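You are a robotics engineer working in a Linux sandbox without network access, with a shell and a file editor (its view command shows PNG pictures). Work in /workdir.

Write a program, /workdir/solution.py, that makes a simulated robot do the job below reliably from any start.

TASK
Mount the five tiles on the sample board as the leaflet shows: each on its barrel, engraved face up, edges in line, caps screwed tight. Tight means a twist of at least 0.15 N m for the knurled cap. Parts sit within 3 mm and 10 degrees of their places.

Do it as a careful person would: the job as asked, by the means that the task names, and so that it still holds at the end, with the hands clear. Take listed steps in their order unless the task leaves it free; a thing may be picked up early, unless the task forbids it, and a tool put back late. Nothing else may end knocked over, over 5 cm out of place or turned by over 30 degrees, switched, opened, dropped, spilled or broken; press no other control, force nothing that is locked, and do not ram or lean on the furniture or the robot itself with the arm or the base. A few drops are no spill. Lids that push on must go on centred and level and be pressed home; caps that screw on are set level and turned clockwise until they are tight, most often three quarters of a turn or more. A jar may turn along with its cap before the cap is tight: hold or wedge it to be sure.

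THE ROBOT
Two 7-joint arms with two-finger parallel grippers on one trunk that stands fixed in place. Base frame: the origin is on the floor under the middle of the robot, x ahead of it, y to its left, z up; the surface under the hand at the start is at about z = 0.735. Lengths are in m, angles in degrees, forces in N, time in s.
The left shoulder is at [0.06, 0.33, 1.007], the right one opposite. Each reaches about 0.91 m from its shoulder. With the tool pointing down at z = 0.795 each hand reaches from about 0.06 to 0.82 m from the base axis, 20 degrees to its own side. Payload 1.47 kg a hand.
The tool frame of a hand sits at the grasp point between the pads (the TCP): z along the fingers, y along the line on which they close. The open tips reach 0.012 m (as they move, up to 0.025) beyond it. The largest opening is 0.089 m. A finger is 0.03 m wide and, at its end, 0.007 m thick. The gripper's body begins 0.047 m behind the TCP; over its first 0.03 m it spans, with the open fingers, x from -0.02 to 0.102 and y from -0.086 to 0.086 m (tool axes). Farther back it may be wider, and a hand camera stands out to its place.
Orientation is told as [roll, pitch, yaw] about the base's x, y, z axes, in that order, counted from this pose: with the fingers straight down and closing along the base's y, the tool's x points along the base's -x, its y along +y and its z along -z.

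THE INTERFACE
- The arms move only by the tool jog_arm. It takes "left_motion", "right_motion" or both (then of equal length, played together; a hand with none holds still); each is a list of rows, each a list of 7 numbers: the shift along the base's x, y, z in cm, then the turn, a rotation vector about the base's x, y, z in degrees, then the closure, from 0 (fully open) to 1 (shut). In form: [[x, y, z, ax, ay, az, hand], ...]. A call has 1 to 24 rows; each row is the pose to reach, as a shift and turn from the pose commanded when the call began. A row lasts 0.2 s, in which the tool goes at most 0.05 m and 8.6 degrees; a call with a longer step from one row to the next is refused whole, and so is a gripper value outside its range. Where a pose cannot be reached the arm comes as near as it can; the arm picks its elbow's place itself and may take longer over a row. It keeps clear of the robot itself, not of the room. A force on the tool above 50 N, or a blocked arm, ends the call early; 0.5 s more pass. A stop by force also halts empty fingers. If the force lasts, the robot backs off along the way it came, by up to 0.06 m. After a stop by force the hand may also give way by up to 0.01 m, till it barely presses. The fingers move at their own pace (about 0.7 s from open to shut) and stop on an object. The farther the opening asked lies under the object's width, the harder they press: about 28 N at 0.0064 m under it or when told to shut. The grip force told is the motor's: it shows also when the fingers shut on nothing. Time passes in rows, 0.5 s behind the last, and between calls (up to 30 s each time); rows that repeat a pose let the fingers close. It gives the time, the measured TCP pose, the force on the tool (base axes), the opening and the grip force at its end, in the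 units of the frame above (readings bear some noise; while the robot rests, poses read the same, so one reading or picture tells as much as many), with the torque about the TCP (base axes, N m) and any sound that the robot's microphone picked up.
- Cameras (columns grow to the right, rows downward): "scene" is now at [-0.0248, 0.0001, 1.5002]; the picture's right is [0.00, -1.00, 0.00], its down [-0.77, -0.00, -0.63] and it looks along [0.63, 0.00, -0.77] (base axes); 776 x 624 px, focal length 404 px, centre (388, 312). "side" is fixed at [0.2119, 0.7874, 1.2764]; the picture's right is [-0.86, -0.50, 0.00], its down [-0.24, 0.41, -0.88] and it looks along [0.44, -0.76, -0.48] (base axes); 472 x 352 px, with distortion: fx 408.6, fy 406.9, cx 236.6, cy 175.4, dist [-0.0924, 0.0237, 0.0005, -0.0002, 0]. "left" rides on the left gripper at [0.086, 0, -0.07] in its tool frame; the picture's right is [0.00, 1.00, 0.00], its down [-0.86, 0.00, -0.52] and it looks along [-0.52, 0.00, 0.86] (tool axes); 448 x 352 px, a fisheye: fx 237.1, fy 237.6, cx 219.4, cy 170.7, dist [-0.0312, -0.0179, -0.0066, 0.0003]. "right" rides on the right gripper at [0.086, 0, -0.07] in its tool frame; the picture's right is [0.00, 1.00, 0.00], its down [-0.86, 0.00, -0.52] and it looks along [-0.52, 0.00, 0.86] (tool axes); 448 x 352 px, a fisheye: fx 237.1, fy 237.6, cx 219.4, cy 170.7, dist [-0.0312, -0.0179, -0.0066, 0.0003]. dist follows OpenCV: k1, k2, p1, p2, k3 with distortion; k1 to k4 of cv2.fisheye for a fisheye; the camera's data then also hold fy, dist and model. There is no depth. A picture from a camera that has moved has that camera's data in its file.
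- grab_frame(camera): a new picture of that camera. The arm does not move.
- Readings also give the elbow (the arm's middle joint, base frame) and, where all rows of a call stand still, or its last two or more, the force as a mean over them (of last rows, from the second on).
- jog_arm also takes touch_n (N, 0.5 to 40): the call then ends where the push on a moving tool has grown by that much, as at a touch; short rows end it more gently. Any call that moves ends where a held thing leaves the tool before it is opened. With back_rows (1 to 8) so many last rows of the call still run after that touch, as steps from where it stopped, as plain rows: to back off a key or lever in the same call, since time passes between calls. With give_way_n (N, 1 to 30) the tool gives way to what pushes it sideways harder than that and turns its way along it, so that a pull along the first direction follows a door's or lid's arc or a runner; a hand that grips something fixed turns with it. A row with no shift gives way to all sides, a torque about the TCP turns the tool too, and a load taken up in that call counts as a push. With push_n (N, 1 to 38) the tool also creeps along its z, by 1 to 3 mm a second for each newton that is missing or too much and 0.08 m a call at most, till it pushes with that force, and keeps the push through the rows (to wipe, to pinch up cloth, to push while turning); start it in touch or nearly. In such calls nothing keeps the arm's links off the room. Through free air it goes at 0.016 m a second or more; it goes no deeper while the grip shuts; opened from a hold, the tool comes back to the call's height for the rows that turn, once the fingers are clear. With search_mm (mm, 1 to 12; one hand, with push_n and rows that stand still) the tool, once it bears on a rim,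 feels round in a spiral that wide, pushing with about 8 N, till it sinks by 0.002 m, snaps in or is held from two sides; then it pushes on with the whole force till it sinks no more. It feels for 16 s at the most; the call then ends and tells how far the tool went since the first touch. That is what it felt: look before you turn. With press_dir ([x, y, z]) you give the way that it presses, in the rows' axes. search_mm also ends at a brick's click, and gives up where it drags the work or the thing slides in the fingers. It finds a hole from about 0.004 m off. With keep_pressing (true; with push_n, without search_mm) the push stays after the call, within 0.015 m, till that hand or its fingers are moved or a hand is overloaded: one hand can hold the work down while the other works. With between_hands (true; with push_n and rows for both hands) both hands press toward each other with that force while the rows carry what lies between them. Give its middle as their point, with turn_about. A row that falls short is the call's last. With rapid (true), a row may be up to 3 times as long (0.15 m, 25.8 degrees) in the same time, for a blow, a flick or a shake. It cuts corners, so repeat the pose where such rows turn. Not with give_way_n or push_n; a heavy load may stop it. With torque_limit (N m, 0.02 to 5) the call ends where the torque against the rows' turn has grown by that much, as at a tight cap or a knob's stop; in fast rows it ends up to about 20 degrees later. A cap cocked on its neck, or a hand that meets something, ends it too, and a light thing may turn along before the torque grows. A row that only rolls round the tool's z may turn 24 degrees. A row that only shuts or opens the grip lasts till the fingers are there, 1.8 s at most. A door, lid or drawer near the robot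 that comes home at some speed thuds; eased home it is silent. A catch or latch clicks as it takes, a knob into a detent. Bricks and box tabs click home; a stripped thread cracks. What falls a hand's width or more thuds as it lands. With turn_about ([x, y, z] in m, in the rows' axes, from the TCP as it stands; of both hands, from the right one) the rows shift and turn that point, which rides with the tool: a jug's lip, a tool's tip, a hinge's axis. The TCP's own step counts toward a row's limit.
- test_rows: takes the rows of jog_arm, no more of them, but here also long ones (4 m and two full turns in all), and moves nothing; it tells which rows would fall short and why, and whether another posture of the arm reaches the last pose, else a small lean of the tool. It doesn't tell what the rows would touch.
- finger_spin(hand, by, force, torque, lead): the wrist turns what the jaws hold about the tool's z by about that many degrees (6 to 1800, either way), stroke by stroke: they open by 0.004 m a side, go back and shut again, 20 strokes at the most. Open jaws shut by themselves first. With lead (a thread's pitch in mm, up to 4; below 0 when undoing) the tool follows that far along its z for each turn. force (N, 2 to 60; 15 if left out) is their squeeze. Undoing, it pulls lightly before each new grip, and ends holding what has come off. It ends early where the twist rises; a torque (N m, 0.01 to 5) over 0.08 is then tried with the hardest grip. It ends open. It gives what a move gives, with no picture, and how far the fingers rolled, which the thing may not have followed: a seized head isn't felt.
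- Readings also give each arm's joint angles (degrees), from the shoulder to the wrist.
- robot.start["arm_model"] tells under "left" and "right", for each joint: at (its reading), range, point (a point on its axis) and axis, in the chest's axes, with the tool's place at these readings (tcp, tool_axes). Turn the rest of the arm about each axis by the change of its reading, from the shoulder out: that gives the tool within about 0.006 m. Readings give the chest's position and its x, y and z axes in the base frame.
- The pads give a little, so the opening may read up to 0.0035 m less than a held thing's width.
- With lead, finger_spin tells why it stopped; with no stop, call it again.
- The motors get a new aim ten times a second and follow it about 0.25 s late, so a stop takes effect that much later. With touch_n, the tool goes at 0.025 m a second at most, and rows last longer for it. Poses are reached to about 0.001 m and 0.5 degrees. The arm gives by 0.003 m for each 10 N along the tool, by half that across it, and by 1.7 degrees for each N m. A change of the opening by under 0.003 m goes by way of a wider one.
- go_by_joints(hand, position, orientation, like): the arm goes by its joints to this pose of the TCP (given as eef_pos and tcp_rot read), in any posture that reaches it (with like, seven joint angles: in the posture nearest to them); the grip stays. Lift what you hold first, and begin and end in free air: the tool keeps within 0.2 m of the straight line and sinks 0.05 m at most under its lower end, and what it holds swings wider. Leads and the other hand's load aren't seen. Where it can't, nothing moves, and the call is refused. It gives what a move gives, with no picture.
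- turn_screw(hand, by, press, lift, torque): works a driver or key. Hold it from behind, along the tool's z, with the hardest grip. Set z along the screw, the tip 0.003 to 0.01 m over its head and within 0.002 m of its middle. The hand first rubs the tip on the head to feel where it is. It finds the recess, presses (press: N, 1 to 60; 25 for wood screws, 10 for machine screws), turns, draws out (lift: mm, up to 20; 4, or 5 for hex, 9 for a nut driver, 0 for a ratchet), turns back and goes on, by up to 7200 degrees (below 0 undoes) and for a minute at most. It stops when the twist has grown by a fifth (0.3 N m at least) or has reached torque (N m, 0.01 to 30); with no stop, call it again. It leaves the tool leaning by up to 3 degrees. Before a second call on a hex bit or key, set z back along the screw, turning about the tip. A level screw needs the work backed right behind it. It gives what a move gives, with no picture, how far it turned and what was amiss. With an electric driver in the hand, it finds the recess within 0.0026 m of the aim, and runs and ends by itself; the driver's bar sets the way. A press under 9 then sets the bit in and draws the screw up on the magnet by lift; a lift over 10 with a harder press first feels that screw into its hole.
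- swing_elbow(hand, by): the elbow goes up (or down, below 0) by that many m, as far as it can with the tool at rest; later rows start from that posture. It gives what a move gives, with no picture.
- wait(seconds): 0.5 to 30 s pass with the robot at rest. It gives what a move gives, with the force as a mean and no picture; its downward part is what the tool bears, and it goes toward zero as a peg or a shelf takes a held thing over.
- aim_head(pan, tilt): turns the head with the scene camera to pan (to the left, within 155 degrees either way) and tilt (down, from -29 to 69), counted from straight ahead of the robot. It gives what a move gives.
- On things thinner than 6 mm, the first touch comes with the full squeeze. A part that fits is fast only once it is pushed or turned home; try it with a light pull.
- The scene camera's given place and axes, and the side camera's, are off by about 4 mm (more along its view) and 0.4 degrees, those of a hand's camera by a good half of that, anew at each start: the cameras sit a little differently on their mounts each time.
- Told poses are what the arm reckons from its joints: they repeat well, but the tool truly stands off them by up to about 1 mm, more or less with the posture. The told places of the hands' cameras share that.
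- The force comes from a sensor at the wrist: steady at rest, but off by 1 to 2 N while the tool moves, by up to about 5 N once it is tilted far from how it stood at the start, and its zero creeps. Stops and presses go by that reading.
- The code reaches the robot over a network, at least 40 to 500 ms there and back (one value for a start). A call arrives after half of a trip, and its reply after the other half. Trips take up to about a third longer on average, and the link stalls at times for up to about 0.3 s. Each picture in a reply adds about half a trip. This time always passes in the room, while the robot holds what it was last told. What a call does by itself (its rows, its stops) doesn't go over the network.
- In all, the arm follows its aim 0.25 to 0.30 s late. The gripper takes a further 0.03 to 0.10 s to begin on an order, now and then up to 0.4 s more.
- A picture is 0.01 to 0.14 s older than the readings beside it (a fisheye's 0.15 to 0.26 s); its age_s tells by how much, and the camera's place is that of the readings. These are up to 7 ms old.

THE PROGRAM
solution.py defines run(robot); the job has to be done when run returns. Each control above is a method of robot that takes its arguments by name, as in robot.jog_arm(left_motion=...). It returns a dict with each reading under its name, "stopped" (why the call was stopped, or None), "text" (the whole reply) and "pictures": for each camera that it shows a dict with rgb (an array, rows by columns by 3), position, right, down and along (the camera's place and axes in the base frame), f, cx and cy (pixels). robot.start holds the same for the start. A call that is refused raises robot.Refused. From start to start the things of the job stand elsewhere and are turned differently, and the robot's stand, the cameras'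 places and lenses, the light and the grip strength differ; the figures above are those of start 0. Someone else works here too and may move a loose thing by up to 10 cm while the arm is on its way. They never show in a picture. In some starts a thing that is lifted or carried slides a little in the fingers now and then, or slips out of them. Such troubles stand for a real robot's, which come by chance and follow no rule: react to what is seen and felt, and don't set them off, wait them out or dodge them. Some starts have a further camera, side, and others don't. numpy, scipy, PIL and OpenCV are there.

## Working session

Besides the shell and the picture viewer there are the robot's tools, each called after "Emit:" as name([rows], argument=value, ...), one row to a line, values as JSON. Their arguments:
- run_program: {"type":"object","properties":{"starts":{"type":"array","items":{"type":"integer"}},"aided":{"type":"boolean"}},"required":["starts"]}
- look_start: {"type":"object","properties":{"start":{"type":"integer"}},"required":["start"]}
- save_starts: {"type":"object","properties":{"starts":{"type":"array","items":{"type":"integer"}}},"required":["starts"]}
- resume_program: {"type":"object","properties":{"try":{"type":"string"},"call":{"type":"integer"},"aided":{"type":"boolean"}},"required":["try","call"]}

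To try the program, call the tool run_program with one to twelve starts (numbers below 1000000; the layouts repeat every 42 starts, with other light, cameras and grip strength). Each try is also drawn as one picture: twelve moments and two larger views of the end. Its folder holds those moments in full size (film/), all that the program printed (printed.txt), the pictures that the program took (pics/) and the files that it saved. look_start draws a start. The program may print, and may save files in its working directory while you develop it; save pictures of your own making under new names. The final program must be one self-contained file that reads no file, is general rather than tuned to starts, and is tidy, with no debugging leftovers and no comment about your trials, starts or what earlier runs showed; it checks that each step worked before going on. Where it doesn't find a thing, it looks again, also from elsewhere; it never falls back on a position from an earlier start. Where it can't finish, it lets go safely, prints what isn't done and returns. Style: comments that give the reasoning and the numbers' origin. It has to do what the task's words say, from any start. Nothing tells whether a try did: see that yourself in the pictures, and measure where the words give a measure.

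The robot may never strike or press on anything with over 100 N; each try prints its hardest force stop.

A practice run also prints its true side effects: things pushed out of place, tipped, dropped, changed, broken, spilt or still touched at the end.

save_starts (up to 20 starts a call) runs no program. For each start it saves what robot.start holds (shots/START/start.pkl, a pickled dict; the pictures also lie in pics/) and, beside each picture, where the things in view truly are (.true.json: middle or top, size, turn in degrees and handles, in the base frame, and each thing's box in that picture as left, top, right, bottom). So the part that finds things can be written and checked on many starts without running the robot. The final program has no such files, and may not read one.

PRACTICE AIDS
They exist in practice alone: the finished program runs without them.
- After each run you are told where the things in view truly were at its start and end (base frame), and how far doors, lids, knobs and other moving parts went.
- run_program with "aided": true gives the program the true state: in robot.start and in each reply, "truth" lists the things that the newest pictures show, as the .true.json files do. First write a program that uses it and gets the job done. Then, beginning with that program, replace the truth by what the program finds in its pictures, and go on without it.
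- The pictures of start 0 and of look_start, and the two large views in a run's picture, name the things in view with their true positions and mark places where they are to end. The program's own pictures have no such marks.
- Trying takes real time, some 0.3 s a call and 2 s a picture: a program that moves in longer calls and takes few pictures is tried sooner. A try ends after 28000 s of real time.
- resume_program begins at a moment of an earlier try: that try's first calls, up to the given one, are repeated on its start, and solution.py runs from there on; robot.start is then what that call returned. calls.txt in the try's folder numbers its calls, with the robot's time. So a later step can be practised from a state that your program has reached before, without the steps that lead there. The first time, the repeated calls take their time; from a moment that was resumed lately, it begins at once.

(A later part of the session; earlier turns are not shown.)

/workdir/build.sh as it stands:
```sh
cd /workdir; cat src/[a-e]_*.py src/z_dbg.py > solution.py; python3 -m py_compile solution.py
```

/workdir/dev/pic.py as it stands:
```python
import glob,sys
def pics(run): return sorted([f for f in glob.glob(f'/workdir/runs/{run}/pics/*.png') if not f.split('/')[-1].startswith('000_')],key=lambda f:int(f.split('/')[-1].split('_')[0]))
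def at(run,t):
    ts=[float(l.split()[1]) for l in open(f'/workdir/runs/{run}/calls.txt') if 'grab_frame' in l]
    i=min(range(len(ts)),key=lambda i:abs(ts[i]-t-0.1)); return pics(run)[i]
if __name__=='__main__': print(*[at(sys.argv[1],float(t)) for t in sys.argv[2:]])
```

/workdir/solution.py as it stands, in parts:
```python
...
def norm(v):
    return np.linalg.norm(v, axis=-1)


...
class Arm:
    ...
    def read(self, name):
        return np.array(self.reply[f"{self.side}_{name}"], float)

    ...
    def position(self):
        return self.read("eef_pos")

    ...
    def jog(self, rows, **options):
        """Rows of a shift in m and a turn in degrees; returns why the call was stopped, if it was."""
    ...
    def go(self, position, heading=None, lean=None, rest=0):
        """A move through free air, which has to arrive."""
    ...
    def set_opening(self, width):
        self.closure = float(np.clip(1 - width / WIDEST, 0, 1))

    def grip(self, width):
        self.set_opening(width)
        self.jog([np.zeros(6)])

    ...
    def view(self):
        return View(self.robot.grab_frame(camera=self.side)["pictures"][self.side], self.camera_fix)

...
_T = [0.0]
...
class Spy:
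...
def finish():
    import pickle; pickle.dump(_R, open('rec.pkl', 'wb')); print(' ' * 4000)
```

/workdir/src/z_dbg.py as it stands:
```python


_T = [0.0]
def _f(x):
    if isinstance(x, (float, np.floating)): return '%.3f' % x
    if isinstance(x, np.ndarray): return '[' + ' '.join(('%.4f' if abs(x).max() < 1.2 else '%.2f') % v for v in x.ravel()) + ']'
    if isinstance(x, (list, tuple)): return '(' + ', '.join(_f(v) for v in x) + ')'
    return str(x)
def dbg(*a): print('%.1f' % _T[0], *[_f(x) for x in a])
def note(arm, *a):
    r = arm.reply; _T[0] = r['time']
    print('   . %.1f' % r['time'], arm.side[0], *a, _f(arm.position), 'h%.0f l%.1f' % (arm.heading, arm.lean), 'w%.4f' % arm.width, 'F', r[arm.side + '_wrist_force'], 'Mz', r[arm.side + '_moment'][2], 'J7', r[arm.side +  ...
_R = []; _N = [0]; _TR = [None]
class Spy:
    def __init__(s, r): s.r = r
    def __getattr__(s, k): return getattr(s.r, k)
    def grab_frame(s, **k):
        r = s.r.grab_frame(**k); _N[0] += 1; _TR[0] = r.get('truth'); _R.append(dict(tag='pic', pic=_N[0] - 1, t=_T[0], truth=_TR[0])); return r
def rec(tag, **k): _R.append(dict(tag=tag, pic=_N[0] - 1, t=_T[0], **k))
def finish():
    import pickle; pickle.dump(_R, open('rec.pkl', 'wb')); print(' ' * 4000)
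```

```bash
cd /workdir; for s in 101 106 86 88 97; do echo == $s; grep -B7 -A7 'did not close' runs/016_start$s/printed.txt | cut -c1-230; done; echo; grep -B5 -A2 'fell short' runs/016_start112/printed.txt | cut -c1-230 | head -30
```

```text
== 101
45.2 look None [0.4996 -0.0548] -> (short barrel, [3.48 -3.33]) ((cap, [0.5785 -0.0554]), (short barrel, [0.5589 -0.1556]))
   . 46.8 l jog 2 {} [0.5032 -0.0583 0.8356] h-41 l-0.1 w0.0357 F [-0.3, -0.6, -0.2] Mz 0.0 J7 12.8 
46.8 look short barrel [0.5030 -0.0582] -> (short barrel, [-0.4217 -0.0324]) ((cap, [0.5782 -0.0553]), (short barrel, [0.5585 -0.1557]))
46.8 pick left short barrel gap 0.030 swing 0.000 lean 0
   . 48.3 l jog 1 {} [0.5024 -0.0579 0.8122] h-41 l0.3 w0.0357 F [0.1, -0.4, -0.1] Mz -0.01 J7 13.4 
   . 51.1 l jog 11 {'touch_n': 5} [0.5033 -0.0582 0.7619] h-41 l0.3 w0.0357 F [-0.6, -0.4, 0.0] Mz -0.01 J7 15.9 
   . 52.4 l jog 1 {} [0.5035 -0.0585 0.7622] h-41 l0.3 w0.0000 F [-0.2, -0.3, -0.2] Mz 0.0 J7 16.0 
setback: the fingers did not close on the short barrel
   . 53.4 l jog 1 {} [0.5036 -0.0584 0.7622] h-41 l0.3 w0.0119 F [-0.2, -0.3, 0.0] Mz 0.0 J7 16.0 
   . 54.5 l jog 2 {} [0.5028 -0.0581 0.8359] h-41 l0.5 w0.0119 F [-0.5, -0.1, -0.2] Mz -0.01 J7 13.6 
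54.5 STEP (short barrel, white) 1
   . 55.9 l jog 2 {} [0.5030 -0.0585 0.8364] h-42 l-0.2 w0.0360 F [0.3, -0.4, -0.1] Mz -0.01 J7 12.9 
55.9 look short barrel [0.5026 -0.0582] -> None ((short barrel, [0.4901 -0.1297]), (cap, [0.5783 -0.0552]), (short barrel, [0.5586 -0.1555]))
   . 57.7 l jog 3 {} [0.4899 -0.1297 0.8357] h-47 l-0.3 w0.0360 F [0.2, -0.5, 0.1] Mz 0.0 J7 13.3 
57.7 look short barrel [0.4901 -0.1297] -> (short barrel, [0.4265 -0.0704]) ((short barrel, [0.5592 -0.1554]), (cap, [0.5790 -0.0554]))
== 106
183.5 STEP (white, white) 0
   . 186.0 l jog 9 {} [0.7383 0.2699 0.8353] h60 l0.0 w0.0660 F [0.3, -0.4, 0.0] Mz 0.01 J7 73.0 
186.0 look white [0.7380 0.2700] -> (white, [-3.50 0.47]) ()
186.0 pick left white gap 0.008 swing 64.639 lean 0
   . 187.3 l jog 1 {} [0.7347 0.2709 0.8086] h60 l-0.3 w0.0660 F [0.3, -0.4, -0.6] Mz 0.01 J7 72.6 
   . 189.8 l jog 10 {'touch_n': 5} [0.7348 0.2705 0.7588] h60 l0.1 w0.0660 F [0.3, -0.1, 0.3] Mz 0.01 J7 73.2 
   . 191.2 l jog 1 {} [0.7350 0.2700 0.7596] h60 l0.1 w0.0000 F [-0.3, -0.2, 0.7] Mz -0.02 J7 73.2 
setback: the fingers did not close on the white
   . 192.2 l jog 1 {} [0.7353 0.2697 0.7601] h60 l0.1 w0.0115 F [0.8, -0.9, 1.6] Mz 0.01 J7 73.2 
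   . 193.4 l jog 2 {} [0.7345 0.2709 0.8362] h60 l-0.1 w0.0120 F [0.5, -0.4, 0.3] Mz 0.0 J7 72.9 
193.4 STEP (white, white) 1
   . 195.0 l jog 2 {} [0.7346 0.2705 0.8359] h60 l0.2 w0.0665 F [0.3, 0.0, 0.1] Mz -0.01 J7 73.0 
195.0 look white [0.7345 0.2705] -> None ((white, [0.7338 0.3292]))
   . 196.7 l jog 3 {} [0.7339 0.3292 0.8357] h59 l0.1 w0.0665 F [0.3, -0.5, 0.1] Mz 0.0 J7 67.3 
196.7 look white [0.7338 0.3292] -> (white, [-0.0162 -0.8688]) ((cap, [0.6546 0.4461]))
== 86
692.5 STEP (cap, red) 0
   . 695.5 l jog 8 {} [0.3737 0.2175 0.8356] h-20 l0.4 w0.0335 F [0.1, -0.4, 0.3] Mz 0.01 J7 -1.7 
695.5 look cap [0.3740 0.2173] -> (cap, [-0.0617 0.0437]) ()
695.5 pick left cap gap 0.092 swing 0.000 lean 0
   . 697.3 l jog 1 {} [0.3736 0.2179 0.8119] h-20 l-0.2 w0.0335 F [0.4, -0.8, 0.3] Mz 0.0 J7 -1.5 
   . 700.2 l jog 10 {'touch_n': 5} [0.3740 0.2168 0.7622] h-20 l-0.2 w0.0335 F [0.2, -0.2, 0.5] Mz 0.01 J7 0.5 
   . 701.4 l jog 1 {} [0.3740 0.2168 0.7621] h-20 l-0.1 w0.0000 F [-0.1, 0.0, 0.2] Mz 0.0 J7 0.4 
setback: the fingers did not close on the cap
   . 702.7 l jog 1 {} [0.3740 0.2168 0.7621] h-20 l-0.1 w0.0120 F [-0.3, 0.0, 0.2] Mz 0.01 J7 0.4 
   . 704.1 l jog 2 {} [0.3734 0.2170 0.8359] h-20 l-0.2 w0.0120 F [-0.2, -0.3, 0.0] Mz 0.0 J7 -2.2 
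704.1 STEP (cap, red) 1
   . 705.4 l jog 2 {} [0.3747 0.2170 0.8360] h-20 l0.2 w0.0340 F [-0.3, 0.3, 0.2] Mz 0.0 J7 -1.9 
705.4 look cap [0.3739 0.2173] -> None ((cap, [0.3775 0.1508]))
   . 707.6 l jog 3 {} [0.3773 0.1505 0.8359] h-29 l-0.3 w0.0340 F [-0.5, -0.3, 0.3] Mz 0.0 J7 -2.1 
707.6 look cap [0.3775 0.1508] -> (cap, [-0.3597 -0.4128]) ()
== 88
338.0 STEP (black, black) 0
   . 341.5 r jog 12 {} [0.8690 -0.3863 0.8357] h0 l26.9 w0.0659 F [0.4, 0.2, -0.1] Mz 0.0 J7 -0.8 
341.5 look black [0.8720 -0.3860] -> (black, [-3.46 1.23]) ()
341.5 pick right black gap 0.061 swing 4.264 lean 27
   . 343.2 r jog 1 {} [0.8659 -0.3850 0.8135] h0 l26.9 w0.0659 F [0.5, -0.1, 0.1] Mz 0.0 J7 -0.2 
   . 346.2 r jog 11 {'touch_n': 5} [0.8658 -0.3843 0.7640] h0 l26.9 w0.0659 F [0.3, 0.1, 0.1] Mz 0.01 J7 -0.3 
   . 347.5 r jog 1 {} [0.8658 -0.3847 0.7636] h0 l27.0 w0.0000 F [0.0, -0.4, 0.7] Mz 0.0 J7 -0.4 
setback: the fingers did not close on the black
   . 348.7 r jog 1 {} [0.8658 -0.3844 0.7643] h0 l27.0 w0.0115 F [0.3, 1.0, 1.4] Mz 0.0 J7 -0.4 
   . 349.9 r jog 2 {} [0.8654 -0.3848 0.8349] h0 l26.9 w0.0120 F [0.2, 0.0, -0.4] Mz 0.0 J7 -0.6 
349.9 STEP (black, black) 1
   . 351.6 r jog 2 {} [0.8657 -0.3842 0.8356] h0 l27.0 w0.0664 F [0.3, 0.0, -0.1] Mz 0.01 J7 -0.4 
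351.6 look black [0.8685 -0.3848] -> None ((black, [0.8902 -0.3155]))
   . 353.7 r jog 3 {} [0.8854 -0.3164 0.8361] h12 l33.1 w0.0664 F [0.2, -0.1, -0.1] Mz 0.02 J7 -8.4 
353.7 look black [0.8902 -0.3155] -> (black, [-0.2783 -0.0449]) ()
== 97
168.0 look None [0.4267 -0.2162] -> (tall barrel, [-6.24 1.87]) ((black, [0.5444 -0.1159]))
   . 169.9 l jog 2 {} [0.4210 -0.2138 0.8354] h-57 l0.2 w0.0360 F [0.4, -0.6, -0.2] Mz 0.0 J7 -14.9 
169.9 look tall barrel [0.4205 -0.2143] -> (tall barrel, [1.1530 0.3215]) ()
169.9 pick left tall barrel gap 0.066 swing 0.000 lean 0
   . 171.6 l jog 1 {} [0.4220 -0.2136 0.8121] h-57 l0.2 w0.0360 F [0.2, -0.7, -0.5] Mz 0.0 J7 -15.7 
   . 174.6 l jog 11 {'touch_n': 5} [0.4224 -0.2143 0.7618] h-57 l0.2 w0.0360 F [0.3, -0.6, -0.5] Mz 0.0 J7 -16.3 
   . 176.0 l jog 1 {} [0.4225 -0.2143 0.7619] h-57 l-0.3 w0.0000 F [-0.1, -0.5, -0.3] Mz -0.01 J7 -16.0 
setback: the fingers did not close on the tall barrel
   . 177.2 l jog 1 {} [0.4224 -0.2143 0.7619] h-57 l-0.3 w0.0120 F [0.1, -0.4, -0.4] Mz 0.0 J7 -16.0 
   . 178.4 l jog 2 {} [0.4212 -0.2143 0.8352] h-57 l-0.1 w0.0120 F [-0.4, -0.8, -1.5] Mz 0.0 J7 -15.1 
178.4 STEP (tall barrel, teal) 1
   . 179.6 l jog 2 {} [0.4219 -0.2141 0.8364] h-57 l-0.0 w0.0360 F [-0.3, -0.6, -0.4] Mz 0.0 J7 -15.1 
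179.6 look tall barrel [0.4217 -0.2140] -> None ((tall barrel, [0.4732 -0.2290]))
   . 181.8 l jog 3 {} [0.4738 -0.2288 0.8366] h-53 l0.3 w0.0360 F [-0.1, -0.5, 0.2] Mz 0.0 J7 -12.4 
181.8 look tall barrel [0.4732 -0.2290] -> (tall barrel, [0.3203 0.1022]) ((black, [0.5444 -0.1166]))

   . 1059.2 l jog 17 {} [0.6887 0.0633 0.8657] h84 l-0.1 w0.0212 F [-0.3, 0.0, 0.5] Mz 0.0 J7 112.5 
1059.2 held cap offset [-0.21 0.00 27.70] shift [-1.0322 0.8587] score 0.269 agree 0.542 48 grown 0.104 w 0.021
1059.2 track [1.55 -0.38 0.37] raised -0.012 74 1.000 [0.2912 0.3552]
   . 1061.0 l jog 1 {} [0.7126 0.0838 0.8396] h84 l-0.2 w0.0212 F [-0.1, -0.6, 2.1] Mz 0.0 J7 110.1 
   . 1062.2 l jog 1 {} [0.7107 0.0886 0.8321] h84 l0.4 w0.0212 F [0.3, 0.4, 0.7] Mz 0.0 J7 110.3 
setback: the left arm fell short
   . 1064.1 l jog 1 {} [0.7102 0.0888 0.8351] h84 l0.4 w0.0212 F [-0.1, 0.0, 0.6] Mz 0.01 J7 110.2 
   . 1068.3 l jog 16 {} [0.6297 -0.0702 0.8355] h-35 l0.0 w0.0212 F [0.1, 0.0, 0.7] Mz 0.0 J7 12.1 
--
   . 1091.7 l jog 17 {} [0.6891 0.0633 0.8651] h84 l0.0 w0.0212 F [0.2, -0.2, 0.5] Mz 0.0 J7 111.8 
1091.7 held cap offset [0.96 0.00 27.00] shift [-1.35 -0.82] score 0.294 agree 0.729 48 grown 0.157 w 0.021
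1091.7 track [0.0584 0.2563 -0.0150] raised 0.037 73 1.000 [0.2940 0.3497]
   . 1093.5 l jog 1 {} [0.7120 0.0830 0.8388] h84 l-0.1 w0.0212 F [-0.2, -0.6, 1.4] Mz 0.01 J7 109.1 
   . 1094.7 l jog 1 {} [0.7111 0.0875 0.8319] h85 l-0.1 w0.0212 F [0.0, 0.2, 0.8] Mz 0.02 J7 109.2 
setback: the left arm fell short
   . 1095.8 l jog 1 {} [0.7105 0.0873 0.8351] h85 l-0.1 w0.0212 F [0.0, 0.2, 0.3] Mz 0.0 J7 109.2 
   . 1099.9 l jog 16 {} [0.6284 -0.0688 0.8350] h-35 l0.4 w0.0212 F [-0.1, 0.1, 0.8] Mz 0.0 J7 11.6 
--
   . 1121.6 l jog 17 {} [0.6893 0.0633 0.8652] h84 l0.1 w0.0212 F [-0.1, -0.2, 0.3] Mz 0.0 J7 111.1 
1121.6 held cap offset [-0.71 0.00 27.10] shift [0.3793 0.5516] score 0.273 agree 0.479 48 grown 0.117 w 0.021
1121.6 track [0.1543 -0.3401 0.4442] raised -0.026 73 1.000 [0.2935 0.3509]
   . 1123.4 l jog 1 {} [0.7114 0.0844 0.8373] h85 l-0.1 w0.0212 F [-0.3, -0.9, 1.1] Mz 0.01 J7 109.2 
   . 1124.7 l jog 1 {} [0.7115 0.0898 0.8327] h85 l-0.0 w0.0212 F [0.0, -0.1, 0.4] Mz 0.01 J7 108.8 
setback: the left arm fell short
   . 1125.8 l jog 1 {} [0.7115 0.0898 0.8358] h85 l0.0 w0.0212 F [0.0, 0.5, 0.4] Mz 0.01 J7 109.9 
   . 1130.0 l jog 16 {} [0.6304 -0.0706 0.8363] h-35 l0.2 w0.0212 F [-0.2, 0.0, 0.4] Mz 0.01 J7 10.3 
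```

```bash
cd /workdir; grep -B14 -A32 'slipped' runs/016_start88/printed.txt | cut -c1-220; ls runs/016_start106/pics | tail -12; python3 dev/pic.py 016_start88 387 424 425; grep 'stock' runs/016_start106/printed.txt | cut -c1-700
```

```text
   . 365.6 r jog 2 {} [0.7147 -0.1613 0.7778] h15 l32.9 w0.0540 F [0.1, 0.1, -0.1] Mz 0.01 J7 16.5 
   . 367.8 r jog 6 {'touch_n': 3} [0.7155 -0.1608 0.7635] h15 l33.0 w0.0540 F [0.4, 0.1, 0.5] Mz 0.01 J7 17.1 stopped in row 6 (right hand): the force on the tool changed by as much as was asked; the commanded pose now l
   . 369.0 r jog 1 {} [0.7143 -0.1618 0.7636] h15 l32.9 w0.0659 F [0.4, 0.3, 0.1] Mz -0.02 J7 17.0 
   . 370.3 r jog 2 {} [0.7145 -0.1618 0.8354] h15 l32.9 w0.0659 F [0.3, 0.2, 0.2] Mz 0.01 J7 14.6 
   . 372.2 r jog 6 {} [0.7197 -0.1601 0.8357] h15 l0.2 w0.0659 F [0.2, 0.2, 0.1] Mz 0.0 J7 5.1 
372.2 look black [0.7200 -0.1600] -> (black, [2.67 0.84]) ((cap, [0.7502 -0.2481]))
372.2 pick right black gap 0.030 swing 0.212 lean 0
   . 374.7 r jog 1 {} [0.7236 -0.1602 0.8098] h14 l-0.1 w0.0659 F [0.2, 0.2, -0.4] Mz 0.0 J7 5.0 
   . 378.5 r jog 11 {'touch_n': 5} [0.7219 -0.1596 0.7582] h14 l-0.1 w0.0659 F [0.3, 0.0, -0.1] Mz 0.01 J7 5.4 
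   . 380.1 r jog 1 {} [0.7219 -0.1596 0.7584] h14 l-0.1 w0.0540 F [0.0, 0.2, 0.0] Mz 0.0 J7 5.4 
380.1 held black offset [0.89 -0.00 23.40] shift [-1.99 -0.05] score 0.370 agree 0.583 84 grown 0.084 w 0.054
   . 381.9 r jog 2 {} [0.7225 -0.1597 0.8357] h15 l-0.3 w0.0540 F [0.0, 0.2, -0.2] Mz 0.0 J7 4.9 
381.9 held black offset [0.89 -0.00 23.40] shift [-2.57 -0.18] score 0.488 agree 0.690 84 grown 0.111 w 0.054
   . 384.6 r jog 8 {} [0.4930 -0.0218 0.8629] h54 l0.1 w0.0000 F [-0.9, 1.8, 0.5] Mz 0.03 J7 -10.7 stopped in row 8 (right hand): the held thing left the tool; the commanded pose is now the measured one
setback: the black has slipped out of the fingers
   . 386.1 r jog 1 {} [0.4960 -0.0244 0.8794] h53 l0.2 w0.0884 F [0.1, 0.2, -0.1] Mz 0.0 J7 -11.0 
   . 387.0 r jog 1 {} [0.4938 -0.0212 0.8793] h53 l0.2 w0.0884 F [0.2, 0.1, 0.0] Mz 0.0 J7 -10.5 
387.0 DROP black [0.4930 -0.0218] ((short barrel, (0.632, 0.021, 0.756), 0), (tall barrel, (0.568, -0.012, 0.763), 0), (short barrel, (0.508, 0.026, 0.756), 0), (beige tile, (0.632, 0.021, 0.767), 0), (black tile, (0.470
387.0 STEP (black, black) 2
   . 388.8 r jog 3 {} [0.4290 -0.0672 0.9300] h53 l-0.0 w0.0884 F [0.2, 0.3, -0.3] Mz 0.01 J7 -18.5 
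   . 391.7 r park [0.2506 -0.5200 0.9999] h-90 l-0.2 w0.0884 F [0.1, 0.1, 0.0] Mz 0.01 J7 44.8 
   . 397.2 l jog 16 {} [0.6119 -0.0164 0.8799] h51 l0.1 w0.0888 F [0.1, -0.2, -0.1] Mz 0.0 J7 98.4 
   . 400.7 l jog 12 {} [0.6020 0.0341 0.8800] h-29 l-0.0 w0.0888 F [0.2, -0.2, -0.1] Mz 0.01 J7 22.0 
   . 404.2 l jog 12 {} [0.6492 0.0527 0.8797] h-109 l0.1 w0.0888 F [0.0, -0.5, -0.1] Mz 0.01 J7 -60.3 
404.2 calib left [0.63 0.01 177.45] [-0.48 0.63 -2.24 -4.43 0.79 0.60] 474 0.949
404.2 stock [0.63 0.01 177.45] [0.88 0.06 3.06] ((black, [0.4760 -0.0720]), (red, [0.5360 0.3580]), (teal, [0.6400 0.2100]), (None, [0.6867 0.5709]), (None, [0.7437 -0.2460]), (None, [0.7910 0.2658]), (None, [0.5705 -0.1
   . 406.7 l jog 3 {} [0.5772 0.0869 0.9293] h-109 l0.0 w0.0888 F [-0.2, 0.0, -0.1] Mz 0.01 J7 -56.3 
   . 409.6 l park [0.2496 0.5195 0.9997] h90 l-0.2 w0.0888 F [0.1, -0.1, -0.4] Mz 0.0 J7 44.8 
   . 414.9 r jog 19 {} [0.4754 -0.0721 0.8362] h50 l0.2 w0.0664 F [0.0, 0.2, -0.1] Mz 0.0 J7 -10.4 
414.9 look black [0.4760 -0.0720] -> (black, [-7.68 -1.42]) ()
   . 417.1 r jog 3 {} [0.4691 -0.0722 0.8364] h54 l11.9 w0.0664 F [0.1, 0.1, -0.1] Mz 0.01 J7 -23.2 
417.1 look black [0.4683 -0.0734] -> (black, [0.4264 -0.6422]) ()
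417.1 pick right black gap 0.006 swing 22.982 lean 12
   . 419.0 r jog 1 {} [0.4688 -0.0727 0.8114] h55 l12.2 w0.0664 F [0.1, 0.2, 0.0] Mz 0.01 J7 -22.2 
   . 421.7 r jog 10 {'touch_n': 5} [0.4694 -0.0728 0.7618] h55 l11.9 w0.0664 F [0.1, 0.0, -0.2] Mz 0.01 J7 -17.7 
   . 423.6 r jog 1 {} [0.4693 -0.0729 0.7622] h55 l11.9 w0.0544 F [0.0, 0.2, -0.2] Mz 0.02 J7 -17.7 
423.6 held black offset [-6.85 0.00 26.35] shift [-0.20 2.42] score 0.312 agree 0.429 84 grown 0.087 w 0.054
   . 425.3 r jog 2 {} [0.4686 -0.0730 0.8364] h55 l11.9 w0.0544 F [0.1, 0.0, -0.5] Mz 0.01 J7 -25.1 
425.3 held black offset [-6.85 0.00 26.35] shift [-0.57 -2.36] score 0.355 agree 0.476 84 grown 0.104 w 0.054
   . 427.2 r jog 4 {} [0.5106 -0.1293 0.8356] h24 l12.6 w0.0544 F [-0.1, 0.2, -0.5] Mz 0.01 J7 6.5 
   . 428.4 r jog 2 {} [0.5110 -0.1290 0.7769] h24 l12.1 w0.0544 F [0.2, 0.1, -0.3] Mz 0.01 J7 12.9 
   . 430.5 r jog 6 {'touch_n': 3} [0.5113 -0.1299 0.7620] h24 l12.1 w0.0544 F [0.2, 0.0, -0.4] Mz 0.03 J7 16.0 stopped in row 6 (right hand): the force on the tool changed by as much as was asked; the commanded pose now 
   . 431.7 r jog 1 {} [0.5113 -0.1300 0.7620] h24 l12.1 w0.0664 F [0.2, -0.1, -0.2] Mz 0.02 J7 16.0 
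   . 433.0 r jog 2 {} [0.5110 -0.1295 0.8364] h24 l12.1 w0.0664 F [0.3, 0.2, -0.2] Mz 0.0 J7 7.0 
   . 435.1 r jog 3 {} [0.5101 -0.1295 0.8351] h24 l0.1 w0.0659 F [0.1, 0.2, -0.1] Mz 0.0 J7 6.9 
435.1 look black [0.5100 -0.1300] -> (black, [2.25 0.27]) ((cap, [0.5751 -0.2012]))
435.1 pick right black gap 0.027 swing 1.051 lean 0
569_scene.json
569_scene.png
571_left.json
571_left.png
573_left.json
573_left.png
575_left.json
575_left.png
577_left.json
577_left.png
581_scene.json
581_scene.png
/workdir/runs/016_start88/pics/281_right.png /workdir/runs/016_start88/pics/301_right.png /workdir/runs/016_start88/pics/303_right.png
34.0 stock [0.61 0.20 270.17] [0.8110 0.1940 -0.8263] ((black, [0.5300 -0.0880]), (red, [0.4660 0.5040]), (white, [0.7380 0.2700]), (beige, [0.7380 0.0420]), (teal, [0.6860 0.5220]), (None, [0.5370 -0.1789]), (None, [0.4366 -0.2085]), (None, [0.5469 -0.0156]), (None, [0.4563 0.3447]), (None, [0.6807 0.6045]), (None, [0.6492 0.4412]), (None, [0.7102 -0.0845]), (None, [0.4681 0.0612]), (None, [0.4543 0.2325]), (None, [0.4602 0.7738]))
720.0 stock [0.60 0.20 271.94] [0.81 0.21 -2.66] ((None, [0.4189 0.7601]))
739.6 stock [0.60 0.20 271.90] [0.81 0.20 -2.60] ((None, [0.4209 0.7581]))
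759.3 stock [0.60 0.20 271.93] [0.8110 0.1930 -0.8303] ((None, [0.4268 0.7660]))
```

View /workdir/runs/016_start106/pics/581_scene.png

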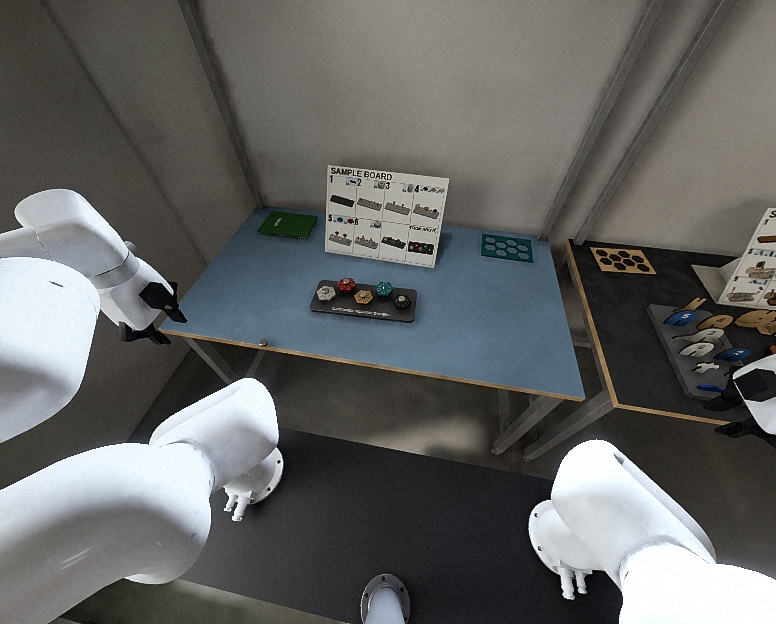

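View /workdir/runs/016_start88/pics/281_right.png

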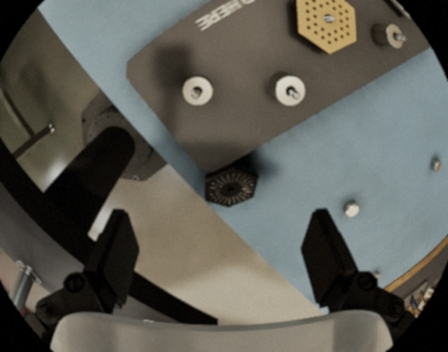

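```bash
cd /workdir; grep -n '^[0-9]* 5[01][0-9]\.' runs/016_start92/calls.txt | head -30; grep -n -A12 '^4[89][0-9]\.[0-9] turn white 14' runs/016_start92/printed.txt | cut -c1-200 | head -30;  grep -n '^[0-9]* 49[0-9]\.' runs/016_start92/calls.txt
```

```text
347:347 501.2 s jog_arm
348:348 502.5 s jog_arm
349:349 504.1 s jog_arm
350:350 505.0 s jog_arm
351:351 506.0 s jog_arm
352:352 506.9 s jog_arm
353:353 507.7 s jog_arm
354:354 508.6 s jog_arm
355:355 509.4 s jog_arm
356:356 510.3 s jog_arm
357:357 511.3 s jog_arm
358:358 512.3 s jog_arm
359:359 513.2 s jog_arm
360:360 514.0 s jog_arm
361:361 514.9 s jog_arm
362:362 515.7 s jog_arm
363:363 516.6 s jog_arm
364:364 517.4 s jog_arm
365:365 518.3 s jog_arm
366:366 519.3 s jog_arm
418:493.9 turn white 1447 z -0.060 [-1.30 0.80 0.20] -139.625 140.375 True
419-   . 494.9 l jog 1 {} [0.6865 -0.0042 0.7983] h-45 l-0.0 w0.0315 F [0.1, -0.2, 0.0] Mz -0.01 J7 -7.7 
420-   . 497.1 l jog 7 {} [0.6863 -0.0044 0.7977] h112 l0.1 w0.0315 F [-0.1, -0.1, 0.0] Mz -0.01 J7 140.9 
421-   . 497.9 l jog 1 {} [0.6867 -0.0046 0.7981] h112 l-0.0 w0.0315 F [0.0, -0.1, 0.0] Mz -0.01 J7 140.8 
422-   . 499.8 l jog 1 {} [0.6867 -0.0045 0.7985] h112 l0.3 w0.0220 F [-3.2, 1.9, -0.1] Mz -0.03 J7 140.8 
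423-   . 501.2 l jog 4 {} [0.6876 -0.0039 0.7989] h22 l-0.1 w0.0220 F [-0.7, 1.4, 0.1] Mz 0.07 J7 56.2 
424-   . 502.5 l jog 1 {} [0.6870 -0.0053 0.7995] h22 l-0.1 w0.0318 F [0.0, -0.1, -0.1] Mz -0.01 J7 56.3 
425-   . 504.1 l jog 4 {} [0.6869 -0.0050 0.7998] h112 l-0.1 w0.0318 F [-0.1, -0.3, 0.0] Mz -0.02 J7 141.2 
426-   . 505.0 l jog 1 {} [0.6873 -0.0050 0.7992] h112 l-0.1 w0.0318 F [0.0, -0.3, -0.2] Mz -0.01 J7 141.1 
427-   . 506.0 l jog 1 {} [0.6868 -0.0053 0.7990] h112 l0.4 w0.0220 F [-2.1, 0.0, 0.3] Mz -0.01 J7 141.3 
428-   . 506.9 l jog 1 {} [0.6868 -0.0053 0.7990] h110 l0.4 w0.0220 F [-0.5, -0.7, 0.0] Mz 0.1 J7 138.9 
429-   . 507.7 l jog 1 {} [0.6868 -0.0053 0.7988] h106 l0.4 w0.0220 F [-0.9, -0.4, 0.2] Mz 0.07 J7 135.9 
430-   . 508.6 l jog 1 {} [0.6868 -0.0054 0.7988] h103 l0.4 w0.0220 F [0.2, -0.5, -0.2] Mz 0.06 J7 132.8 
340:340 490.5 s jog_arm
341:341 491.5 s jog_arm
342:342 493.9 s jog_arm
343:343 494.9 s jog_arm
344:344 497.1 s jog_arm
345:345 497.9 s jog_arm
346:346 499.8 s jog_arm
```

```bash
cd /workdir; sh build.sh; cat >> solution.py <<'E'
def note(arm,*a): _T[0]=arm.reply['time']
def run(robot):
    robot=Spy(robot); arm=Arm(robot,'left'); arm.set_opening(0.032); home=arm.position.copy(); h0=arm.heading
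    def roll(angle, step=24, **o):
        n=int(np.ceil(abs(angle)/step)); return arm.jog([[0,0,0,0,0,angle*t] for t in np.arange(1,n+1)/n],**o)
    def regrip():
        arm.grip(0.032); arm.go(home,h0,0); z=arm.read('moment')[2]; arm.grip(0); return z
    def tr(tag):
        arm.view(); print(tag,[(t['name'][:7],t['yaw']) for t in _TR[0] if 'board' in t['name'] or norm(np.array(t['centre'][:2])-home[:2])<0.01 and 'barrel' not in t['name']],'grip',arm.read('grip_force'))
    def probe(tag,step,n):
        out=[]
        for i in range(n): roll(step); out.append(round(float(arm.read('moment')[2]-z),2))
        print(tag,out); tr(tag)
    tr('start')
    z=regrip(); tr('grip'); roll(-240); tr('fast240')
    z=regrip(); roll(-240); tr('fast240')
    z=regrip(); probe('slow',-2,20)
    z=regrip()
    for st in (48,70):
        try:
            print(roll(-3*st,st,rapid=True)); tr('rapid%d'%st)
        except robot.Refused as e: print(e)
        z=regrip()
    print(roll(-200,25,rapid=True)); tr('rapid25'); z=regrip()
    r=robot.finger_spin(hand='left',by=200,force=60,torque=0.3,lead=1); print(r['text'][:600]); arm.reply=r; arm.aim=arm.position; tr('spin')
    z=regrip(); probe('slow',-2,20)
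    z=regrip(); probe('loosen',2,24)
    finish()
E
```

```text
(no output)
```

Emit:
resume_program(try="016_start92", call=349, aided=true)

```text
start 92: the program ran to its end; ended at 633 s after 110 calls; force stops 0; side effects: hex cap is still touched; picture: runs/017_start92/film.png
truly, at the start (base frame, m): grey sample board middle [0.674, 0.119, 0.763], turned 92.0 degrees; short barrel middle [0.809, 0.537, 0.742], turned 41.0 degrees; white tile middle [0.591, 0.498, 0.739], turned -178.0 degrees; tall barrel middle [0.585, 0.367, 0.749], turned -134.0 degrees; red tile middle [0.753, 0.461, 0.739], turned -173.0 degrees; short barrel middle [0.618, -0.331, 0.742], turned -3.0 degrees; beige tile middle [0.63, -0.185, 0.739], turned 16.0 degrees; tall barrel middle [0.786, 0.061, 0.749], turned -48.0 degrees; teal tile middle [0.502, 0.414, 0.739], turned 44.0 degrees; short barrel middle [0.657, -0.267, 0.742], turned 158.0 degrees; black tile middle [0.758, -0.272, 0.739], turned 164.0 degrees; knurled cap middle [0.478, 0.543, 0.742], turned 43.0 degrees; knurled cap middle [0.643, 0.654, 0.742], turned 90.0 degrees; knurled cap middle [0.808, -0.14, 0.742], turned -16.0 degrees; knurled cap middle [0.525, 0.131, 0.742], turned 59.0 degrees; knurled cap middle [0.485, -0.073, 0.742], turned -174.0 degrees
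truly, at the end (base frame, m): grey sample board middle [0.674, 0.119, 0.763], turned 92.0 degrees; short barrel middle [0.682, 0.12, 0.756], turned 27.0 degrees; white tile middle [0.687, -0.005, 0.767], turned 152.0 degrees; tall barrel middle [0.648, 0.057, 0.763], turned -136.0 degrees; red tile middle [0.649, 0.056, 0.781], turned 152.0 degrees; short barrel middle [0.679, 0.244, 0.756], turned 64.0 degrees; beige tile middle [0.682, 0.119, 0.767], turned 32.0 degrees; tall barrel middle [0.645, 0.18, 0.763], turned -15.0 degrees; teal tile middle [0.644, 0.18, 0.781], turned 32.0 degrees; short barrel middle [0.687, -0.005, 0.756], turned 154.0 degrees; black tile middle [0.679, 0.243, 0.767], turned -148.0 degrees; knurled cap middle [0.478, 0.543, 0.742], turned 43.0 degrees; knurled cap middle [0.643, 0.654, 0.742], turned 90.0 degrees; knurled cap middle [0.808, -0.14, 0.742], turned -16.0 degrees; knurled cap middle [0.687, -0.004, 0.778], turned 73.0 degrees; knurled cap middle [0.485, -0.073, 0.742], turned -174.0 degrees
```

```bash
cd /workdir; cut -c1-700 runs/017_start92/printed.txt | grep -v '^ *$'
```

```text
start [('grey sa', 92.0), ('white t', 152.0), ('knurled', 78.0)] grip 0.0
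grip [('grey sa', 92.0), ('white t', 152.0), ('knurled', 78.0)] grip 21.1
fast240 [('grey sa', 92.0), ('white t', 152.0), ('knurled', 76.0)] grip 20.8
fast240 [('grey sa', 92.0), ('white t', 152.0), ('knurled', 74.0)] grip 21.0
slow [0.14, 0.12, 0.14, 0.13, 0.09, 0.1, 0.07, 0.04, 0.03, 0.02, 0.07, 0.12, 0.14, 0.16, 0.16, 0.18, 0.14, 0.15, 0.08, 0.1]
slow [('grey sa', 92.0), ('white t', 152.0), ('knurled', 73.0)] grip 21.2
row 1 steps farther than a row can; nothing moved
row 1 steps farther than a row can; nothing moved
None
rapid25 [('grey sa', 92.0), ('white t', 152.0), ('knurled', 72.0)] grip 21.2
time: 581.7
left_eef_pos: [0.6865, -0.004, 0.7996]
left_tcp_rot: [0.0, -0.3, 92.5]
left_wrist_force: [0.0, -0.4, -0.3]
left_mean force: [-0.21, -0.04, -0.17]
left_moment: [0.06, 0.02, -0.02]
left_gripper_width: 0.0329
left_grip_force: 0.0
left_joint angles: [19.6, 65.4, 20.8, 45.4, -20.1, 71.9, -52.5]
left_elbow: [0.324, 0.2157, 1.084]
right_eef_pos: [0.2497, -0.5197, 1.0001]
right_tcp_rot: [0.0, -0.1, 89.9]
right_wrist_force: [0.3, 0.6, -0.1]
right_mean force: [0.4, 0.53, -0.25]
right_moment: [-0.12, 0.05, 0.01]
right_gripper_width: 0.0661
right_grip_force: 0.1
right_joint angles: [-46.4, -42
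spin [('grey sa', 92.0), ('white t', 152.0), ('knurled', 71.0)] grip 0.0
slow [0.15, 0.14, 0.12, 0.14, 0.11, 0.09, 0.09, 0.03, 0.05, 0.05, 0.0, 0.04, 0.08, 0.11, 0.12, 0.15, 0.16, 0.11, 0.12, 0.12]
slow [('grey sa', 92.0), ('white t', 152.0), ('knurled', 70.0)] grip 21.1
loosen [-0.07, -0.12, -0.18, -0.16, -0.12, -0.13, -0.1, -0.12, -0.08, -0.09, -0.09, -0.07, -0.05, -0.03, 0.0, -0.03, -0.08, -0.11, -0.15, -0.15, -0.11, -0.12, -0.09, -0.05]
loosen [('grey sa', 92.0), ('white t', 152.0), ('knurled', 73.0)] grip 21.2
```

```bash
cd /workdir; grep '^[0-9]* 10\(5[89]\|6[0-3]\)\.' runs/016_start112/calls.txt; sh build.sh; cat >> solution.py <<'E'
def run(robot):
    arm=Arm(robot,'left'); arm.closure=1.0
    def show(tag):
        t=arm.reply['text'].split('\n'); print(tag, arm.position, arm.read('elbow'), arm.read('joint angles'), [l for l in t if not l.startswith(('left_','right_','chest','head'))], [k for k in arm.reply if not k.startswith(('left_','right_'))])
    def raw(d,n=1,hold=0):
        rows=[[*(100*np.array(d)*(i+1)/n),0,0,0,1] for i in range(n)]; rows+=[rows[-1]]*hold
        arm.reply=robot.jog_arm(left_motion=np.array(rows).tolist())
    show('start'); T=np.array([0.7110,0.0860,0.836]); raw(T-arm.position); show('moved'); raw([0,0,0]); show('held');raw([0,0,0],1,3); show('held')
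    raw([0,0,0.02]); show('up')
    print(robot.test_rows(left_motion=[[k,0,0,0,0,0,1] for k in range(1,8)]))
    raw([0.06,0,0],3); show('far'); raw([0,0,0]); show('held'); raw([-0.03,0,0]); show('back')
    finish()
E
```

```text
571 1059.2 s jog_arm
572 1059.7 s grab_frame
573 1061.0 s jog_arm
574 1062.2 s jog_arm
```

Emit:
resume_program(try="016_start112", call=572)

```text
start 112: the program ran to its end; ended at 1071 s after 8 calls; force stops 0; side effects: hex cap is still touched; picture: runs/018_start112/film.png
truly, at the start (base frame, m): grey sample board middle [0.647, 0.063, 0.763], turned -6.0 degrees; short barrel middle [0.519, 0.522, 0.742], turned 122.0 degrees; white tile middle [0.788, 0.223, 0.739], turned 45.0 degrees; tall barrel middle [0.621, 0.233, 0.749], turned 49.0 degrees; red tile middle [0.762, 0.398, 0.739], turned 62.0 degrees; short barrel middle [0.7, -0.216, 0.742], turned -148.0 degrees; beige tile middle [0.702, -0.316, 0.739], turned 154.0 degrees; tall barrel middle [0.467, -0.231, 0.749], turned -33.0 degrees; teal tile middle [0.691, 0.205, 0.739], turned 80.0 degrees; short barrel middle [0.81, -0.135, 0.742], turned -74.0 degrees; black tile middle [0.613, -0.194, 0.739], turned 53.0 degrees; knurled cap middle [0.588, 0.487, 0.742], turned -149.0 degrees; knurled cap middle [0.632, 0.421, 0.742], turned 75.0 degrees; knurled cap middle [0.771, -0.417, 0.742], turned -67.0 degrees; knurled cap middle [0.512, -0.069, 0.742], turned 59.0 degrees; knurled cap middle [0.619, -0.11, 0.742], turned -23.0 degrees
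truly, at the end (base frame, m): grey sample board middle [0.646, 0.065, 0.763], turned -6.0 degrees; short barrel middle [0.522, 0.068, 0.756], turned 6.0 degrees; white tile middle [0.522, 0.069, 0.767], turned -5.0 degrees; tall barrel middle [0.587, 0.098, 0.763], turned -37.0 degrees; red tile middle [0.587, 0.098, 0.781], turned -7.0 degrees; short barrel middle [0.645, 0.056, 0.756], turned -75.0 degrees; beige tile middle [0.646, 0.056, 0.767], turned -126.0 degrees; tall barrel middle [0.711, 0.086, 0.763], turned -75.0 degrees; teal tile middle [0.711, 0.086, 0.781], turned 54.0 degrees; short barrel middle [0.769, 0.044, 0.756], turned -91.0 degrees; black tile middle [0.769, 0.044, 0.767], turned 114.0 degrees; knurled cap middle [0.769, 0.044, 0.778], turned 95.0 degrees; knurled cap middle [0.645, 0.056, 0.778], turned 129.0 degrees; knurled cap middle [0.587, 0.098, 0.792], turned 1.0 degrees; knurled cap middle [0.522, 0.068, 0.778], turned 162.0 degrees; knurled cap middle [0.705, 0.087, 0.836], turned 99.0 degrees
```

```bash
cd /workdir; cut -c1-900 runs/018_start112/printed.txt | grep -v '^ *$'
```

```text
start [0.6891 0.063  0.8653] [0.3079 0.2518 1.1521] [ 14.2  51.   16.   59.6 -13.1  70.8 112.5] ['taken'] ['stopped', 'text', 'time', 'chest position', 'chest axes', 'head pan, tilt', 'taken', 'pictures', 'arm_model']
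moved [0.7102 0.0861 0.8343] [0.322  0.256  1.1282] [ 12.9  56.1  15.   55.4 -13.3  69.9 109.7] ['time: 1061.2', "left joints allow a turn about the tool's z of: [300.0, -70.0]"] ['stopped', 'text', 'time', "left joints allow a turn about the tool's z of", 'chest position', 'chest axes', 'head pan, tilt', 'pictures']
held [0.7103 0.0859 0.8363] [0.3209 0.256  1.1291] [ 12.9  56.   15.   55.5 -13.2  69.8 109.7] ['time: 1062.3', "left joints allow a turn about the tool's z of: [300.0, -70.0]"] ['stopped', 'text', 'time', "left joints allow a turn about the tool's z of", 'chest position', 'chest axes', 'head pan, tilt', 'pictures']
held [0.7103 0.0859 0.8363] [0.3209 0.256  1.1291] [ 12.9  56.   15.   55.5 -13.2  69.8 109.7] ['time: 1064.0', "left joints allow a turn about the tool's z of: [300.0, -70.0]"] ['stopped', 'text', 'time', "left joints allow a turn about the tool's z of", 'chest position', 'chest axes', 'head pan, tilt', 'pictures']
up [0.7105 0.0857 0.855 ] [0.319  0.2551 1.133 ] [ 13.2  55.2  15.   53.7 -12.8  72.3 109.4] ['time: 1065.9', "left joints allow a turn about the tool's z of: [300.0, -70.0]"] ['stopped', 'text', 'time', "left joints allow a turn about the tool's z of", 'chest position', 'chest axes', 'head pan, tilt', 'pictures']
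{'stopped': None, 'text': 'left hand would fall short: row 3, 4, 5, 6, 7 (row 3: the arm is stretched; short by 0.005 m and 0.0 degrees; no clear posture reaches the last pose from here; it does with the tool turned by [-3.0, -30.0, 0.0] degrees about the base axes)', 'left hand would fall short': 'row 3, 4, 5, 6, 7 (row 3: the arm is stretched; short by 0.005 m and 0.0 degrees; no clear posture reaches the last pose from here; it does with the tool turned by [-3.0, -30.0, 0.0] degrees about the base axes)', 'pictures': {}}
far [0.7354 0.0863 0.8554] [0.3361 0.2362 1.065 ] [ 16.5  68.9  13.4  28.1 -12.6  83.4 107. ] ['time: 1068.5', 'left hand out of reach, approached as far as the arm can: row 2 (row 2: the arm is stretched; short by 0.015 m and 0.0 degrees)', "left joints allow a turn about the tool's z of: [280.0, -70.0]"] ['stopped', 'text', 'time', 'left hand out of reach, approached as far as the arm can', "left joints allow a turn about the tool's z of", 'chest position', 'chest axes', 'head pan, tilt', 'pictures']
held [0.7356 0.0864 0.8554] [0.3361 0.2362 1.065 ] [ 16.5  68.9  13.4  28.1 -12.6  83.4 107. ] ['time: 1069.7', "left joints allow a turn about the tool's z of: [280.0, -70.0]"] ['stopped', 'text', 'time', "left joints allow a turn about the tool's z of", 'chest position', 'chest axes', 'head pan, tilt', 'pictures']
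back [0.7056 0.0869 0.8557] [0.3131 0.251  1.143 ] [ 15.3  52.7  10.1  57.2  -8.5  70.4 108.3] ['time: 1071.0', "left joints allow a turn about the tool's z of: [300.0, -70.0]"] ['stopped', 'text', 'time', "left joints allow a turn about the tool's z of", 'chest position', 'chest axes', 'head pan, tilt', 'pictures']
```

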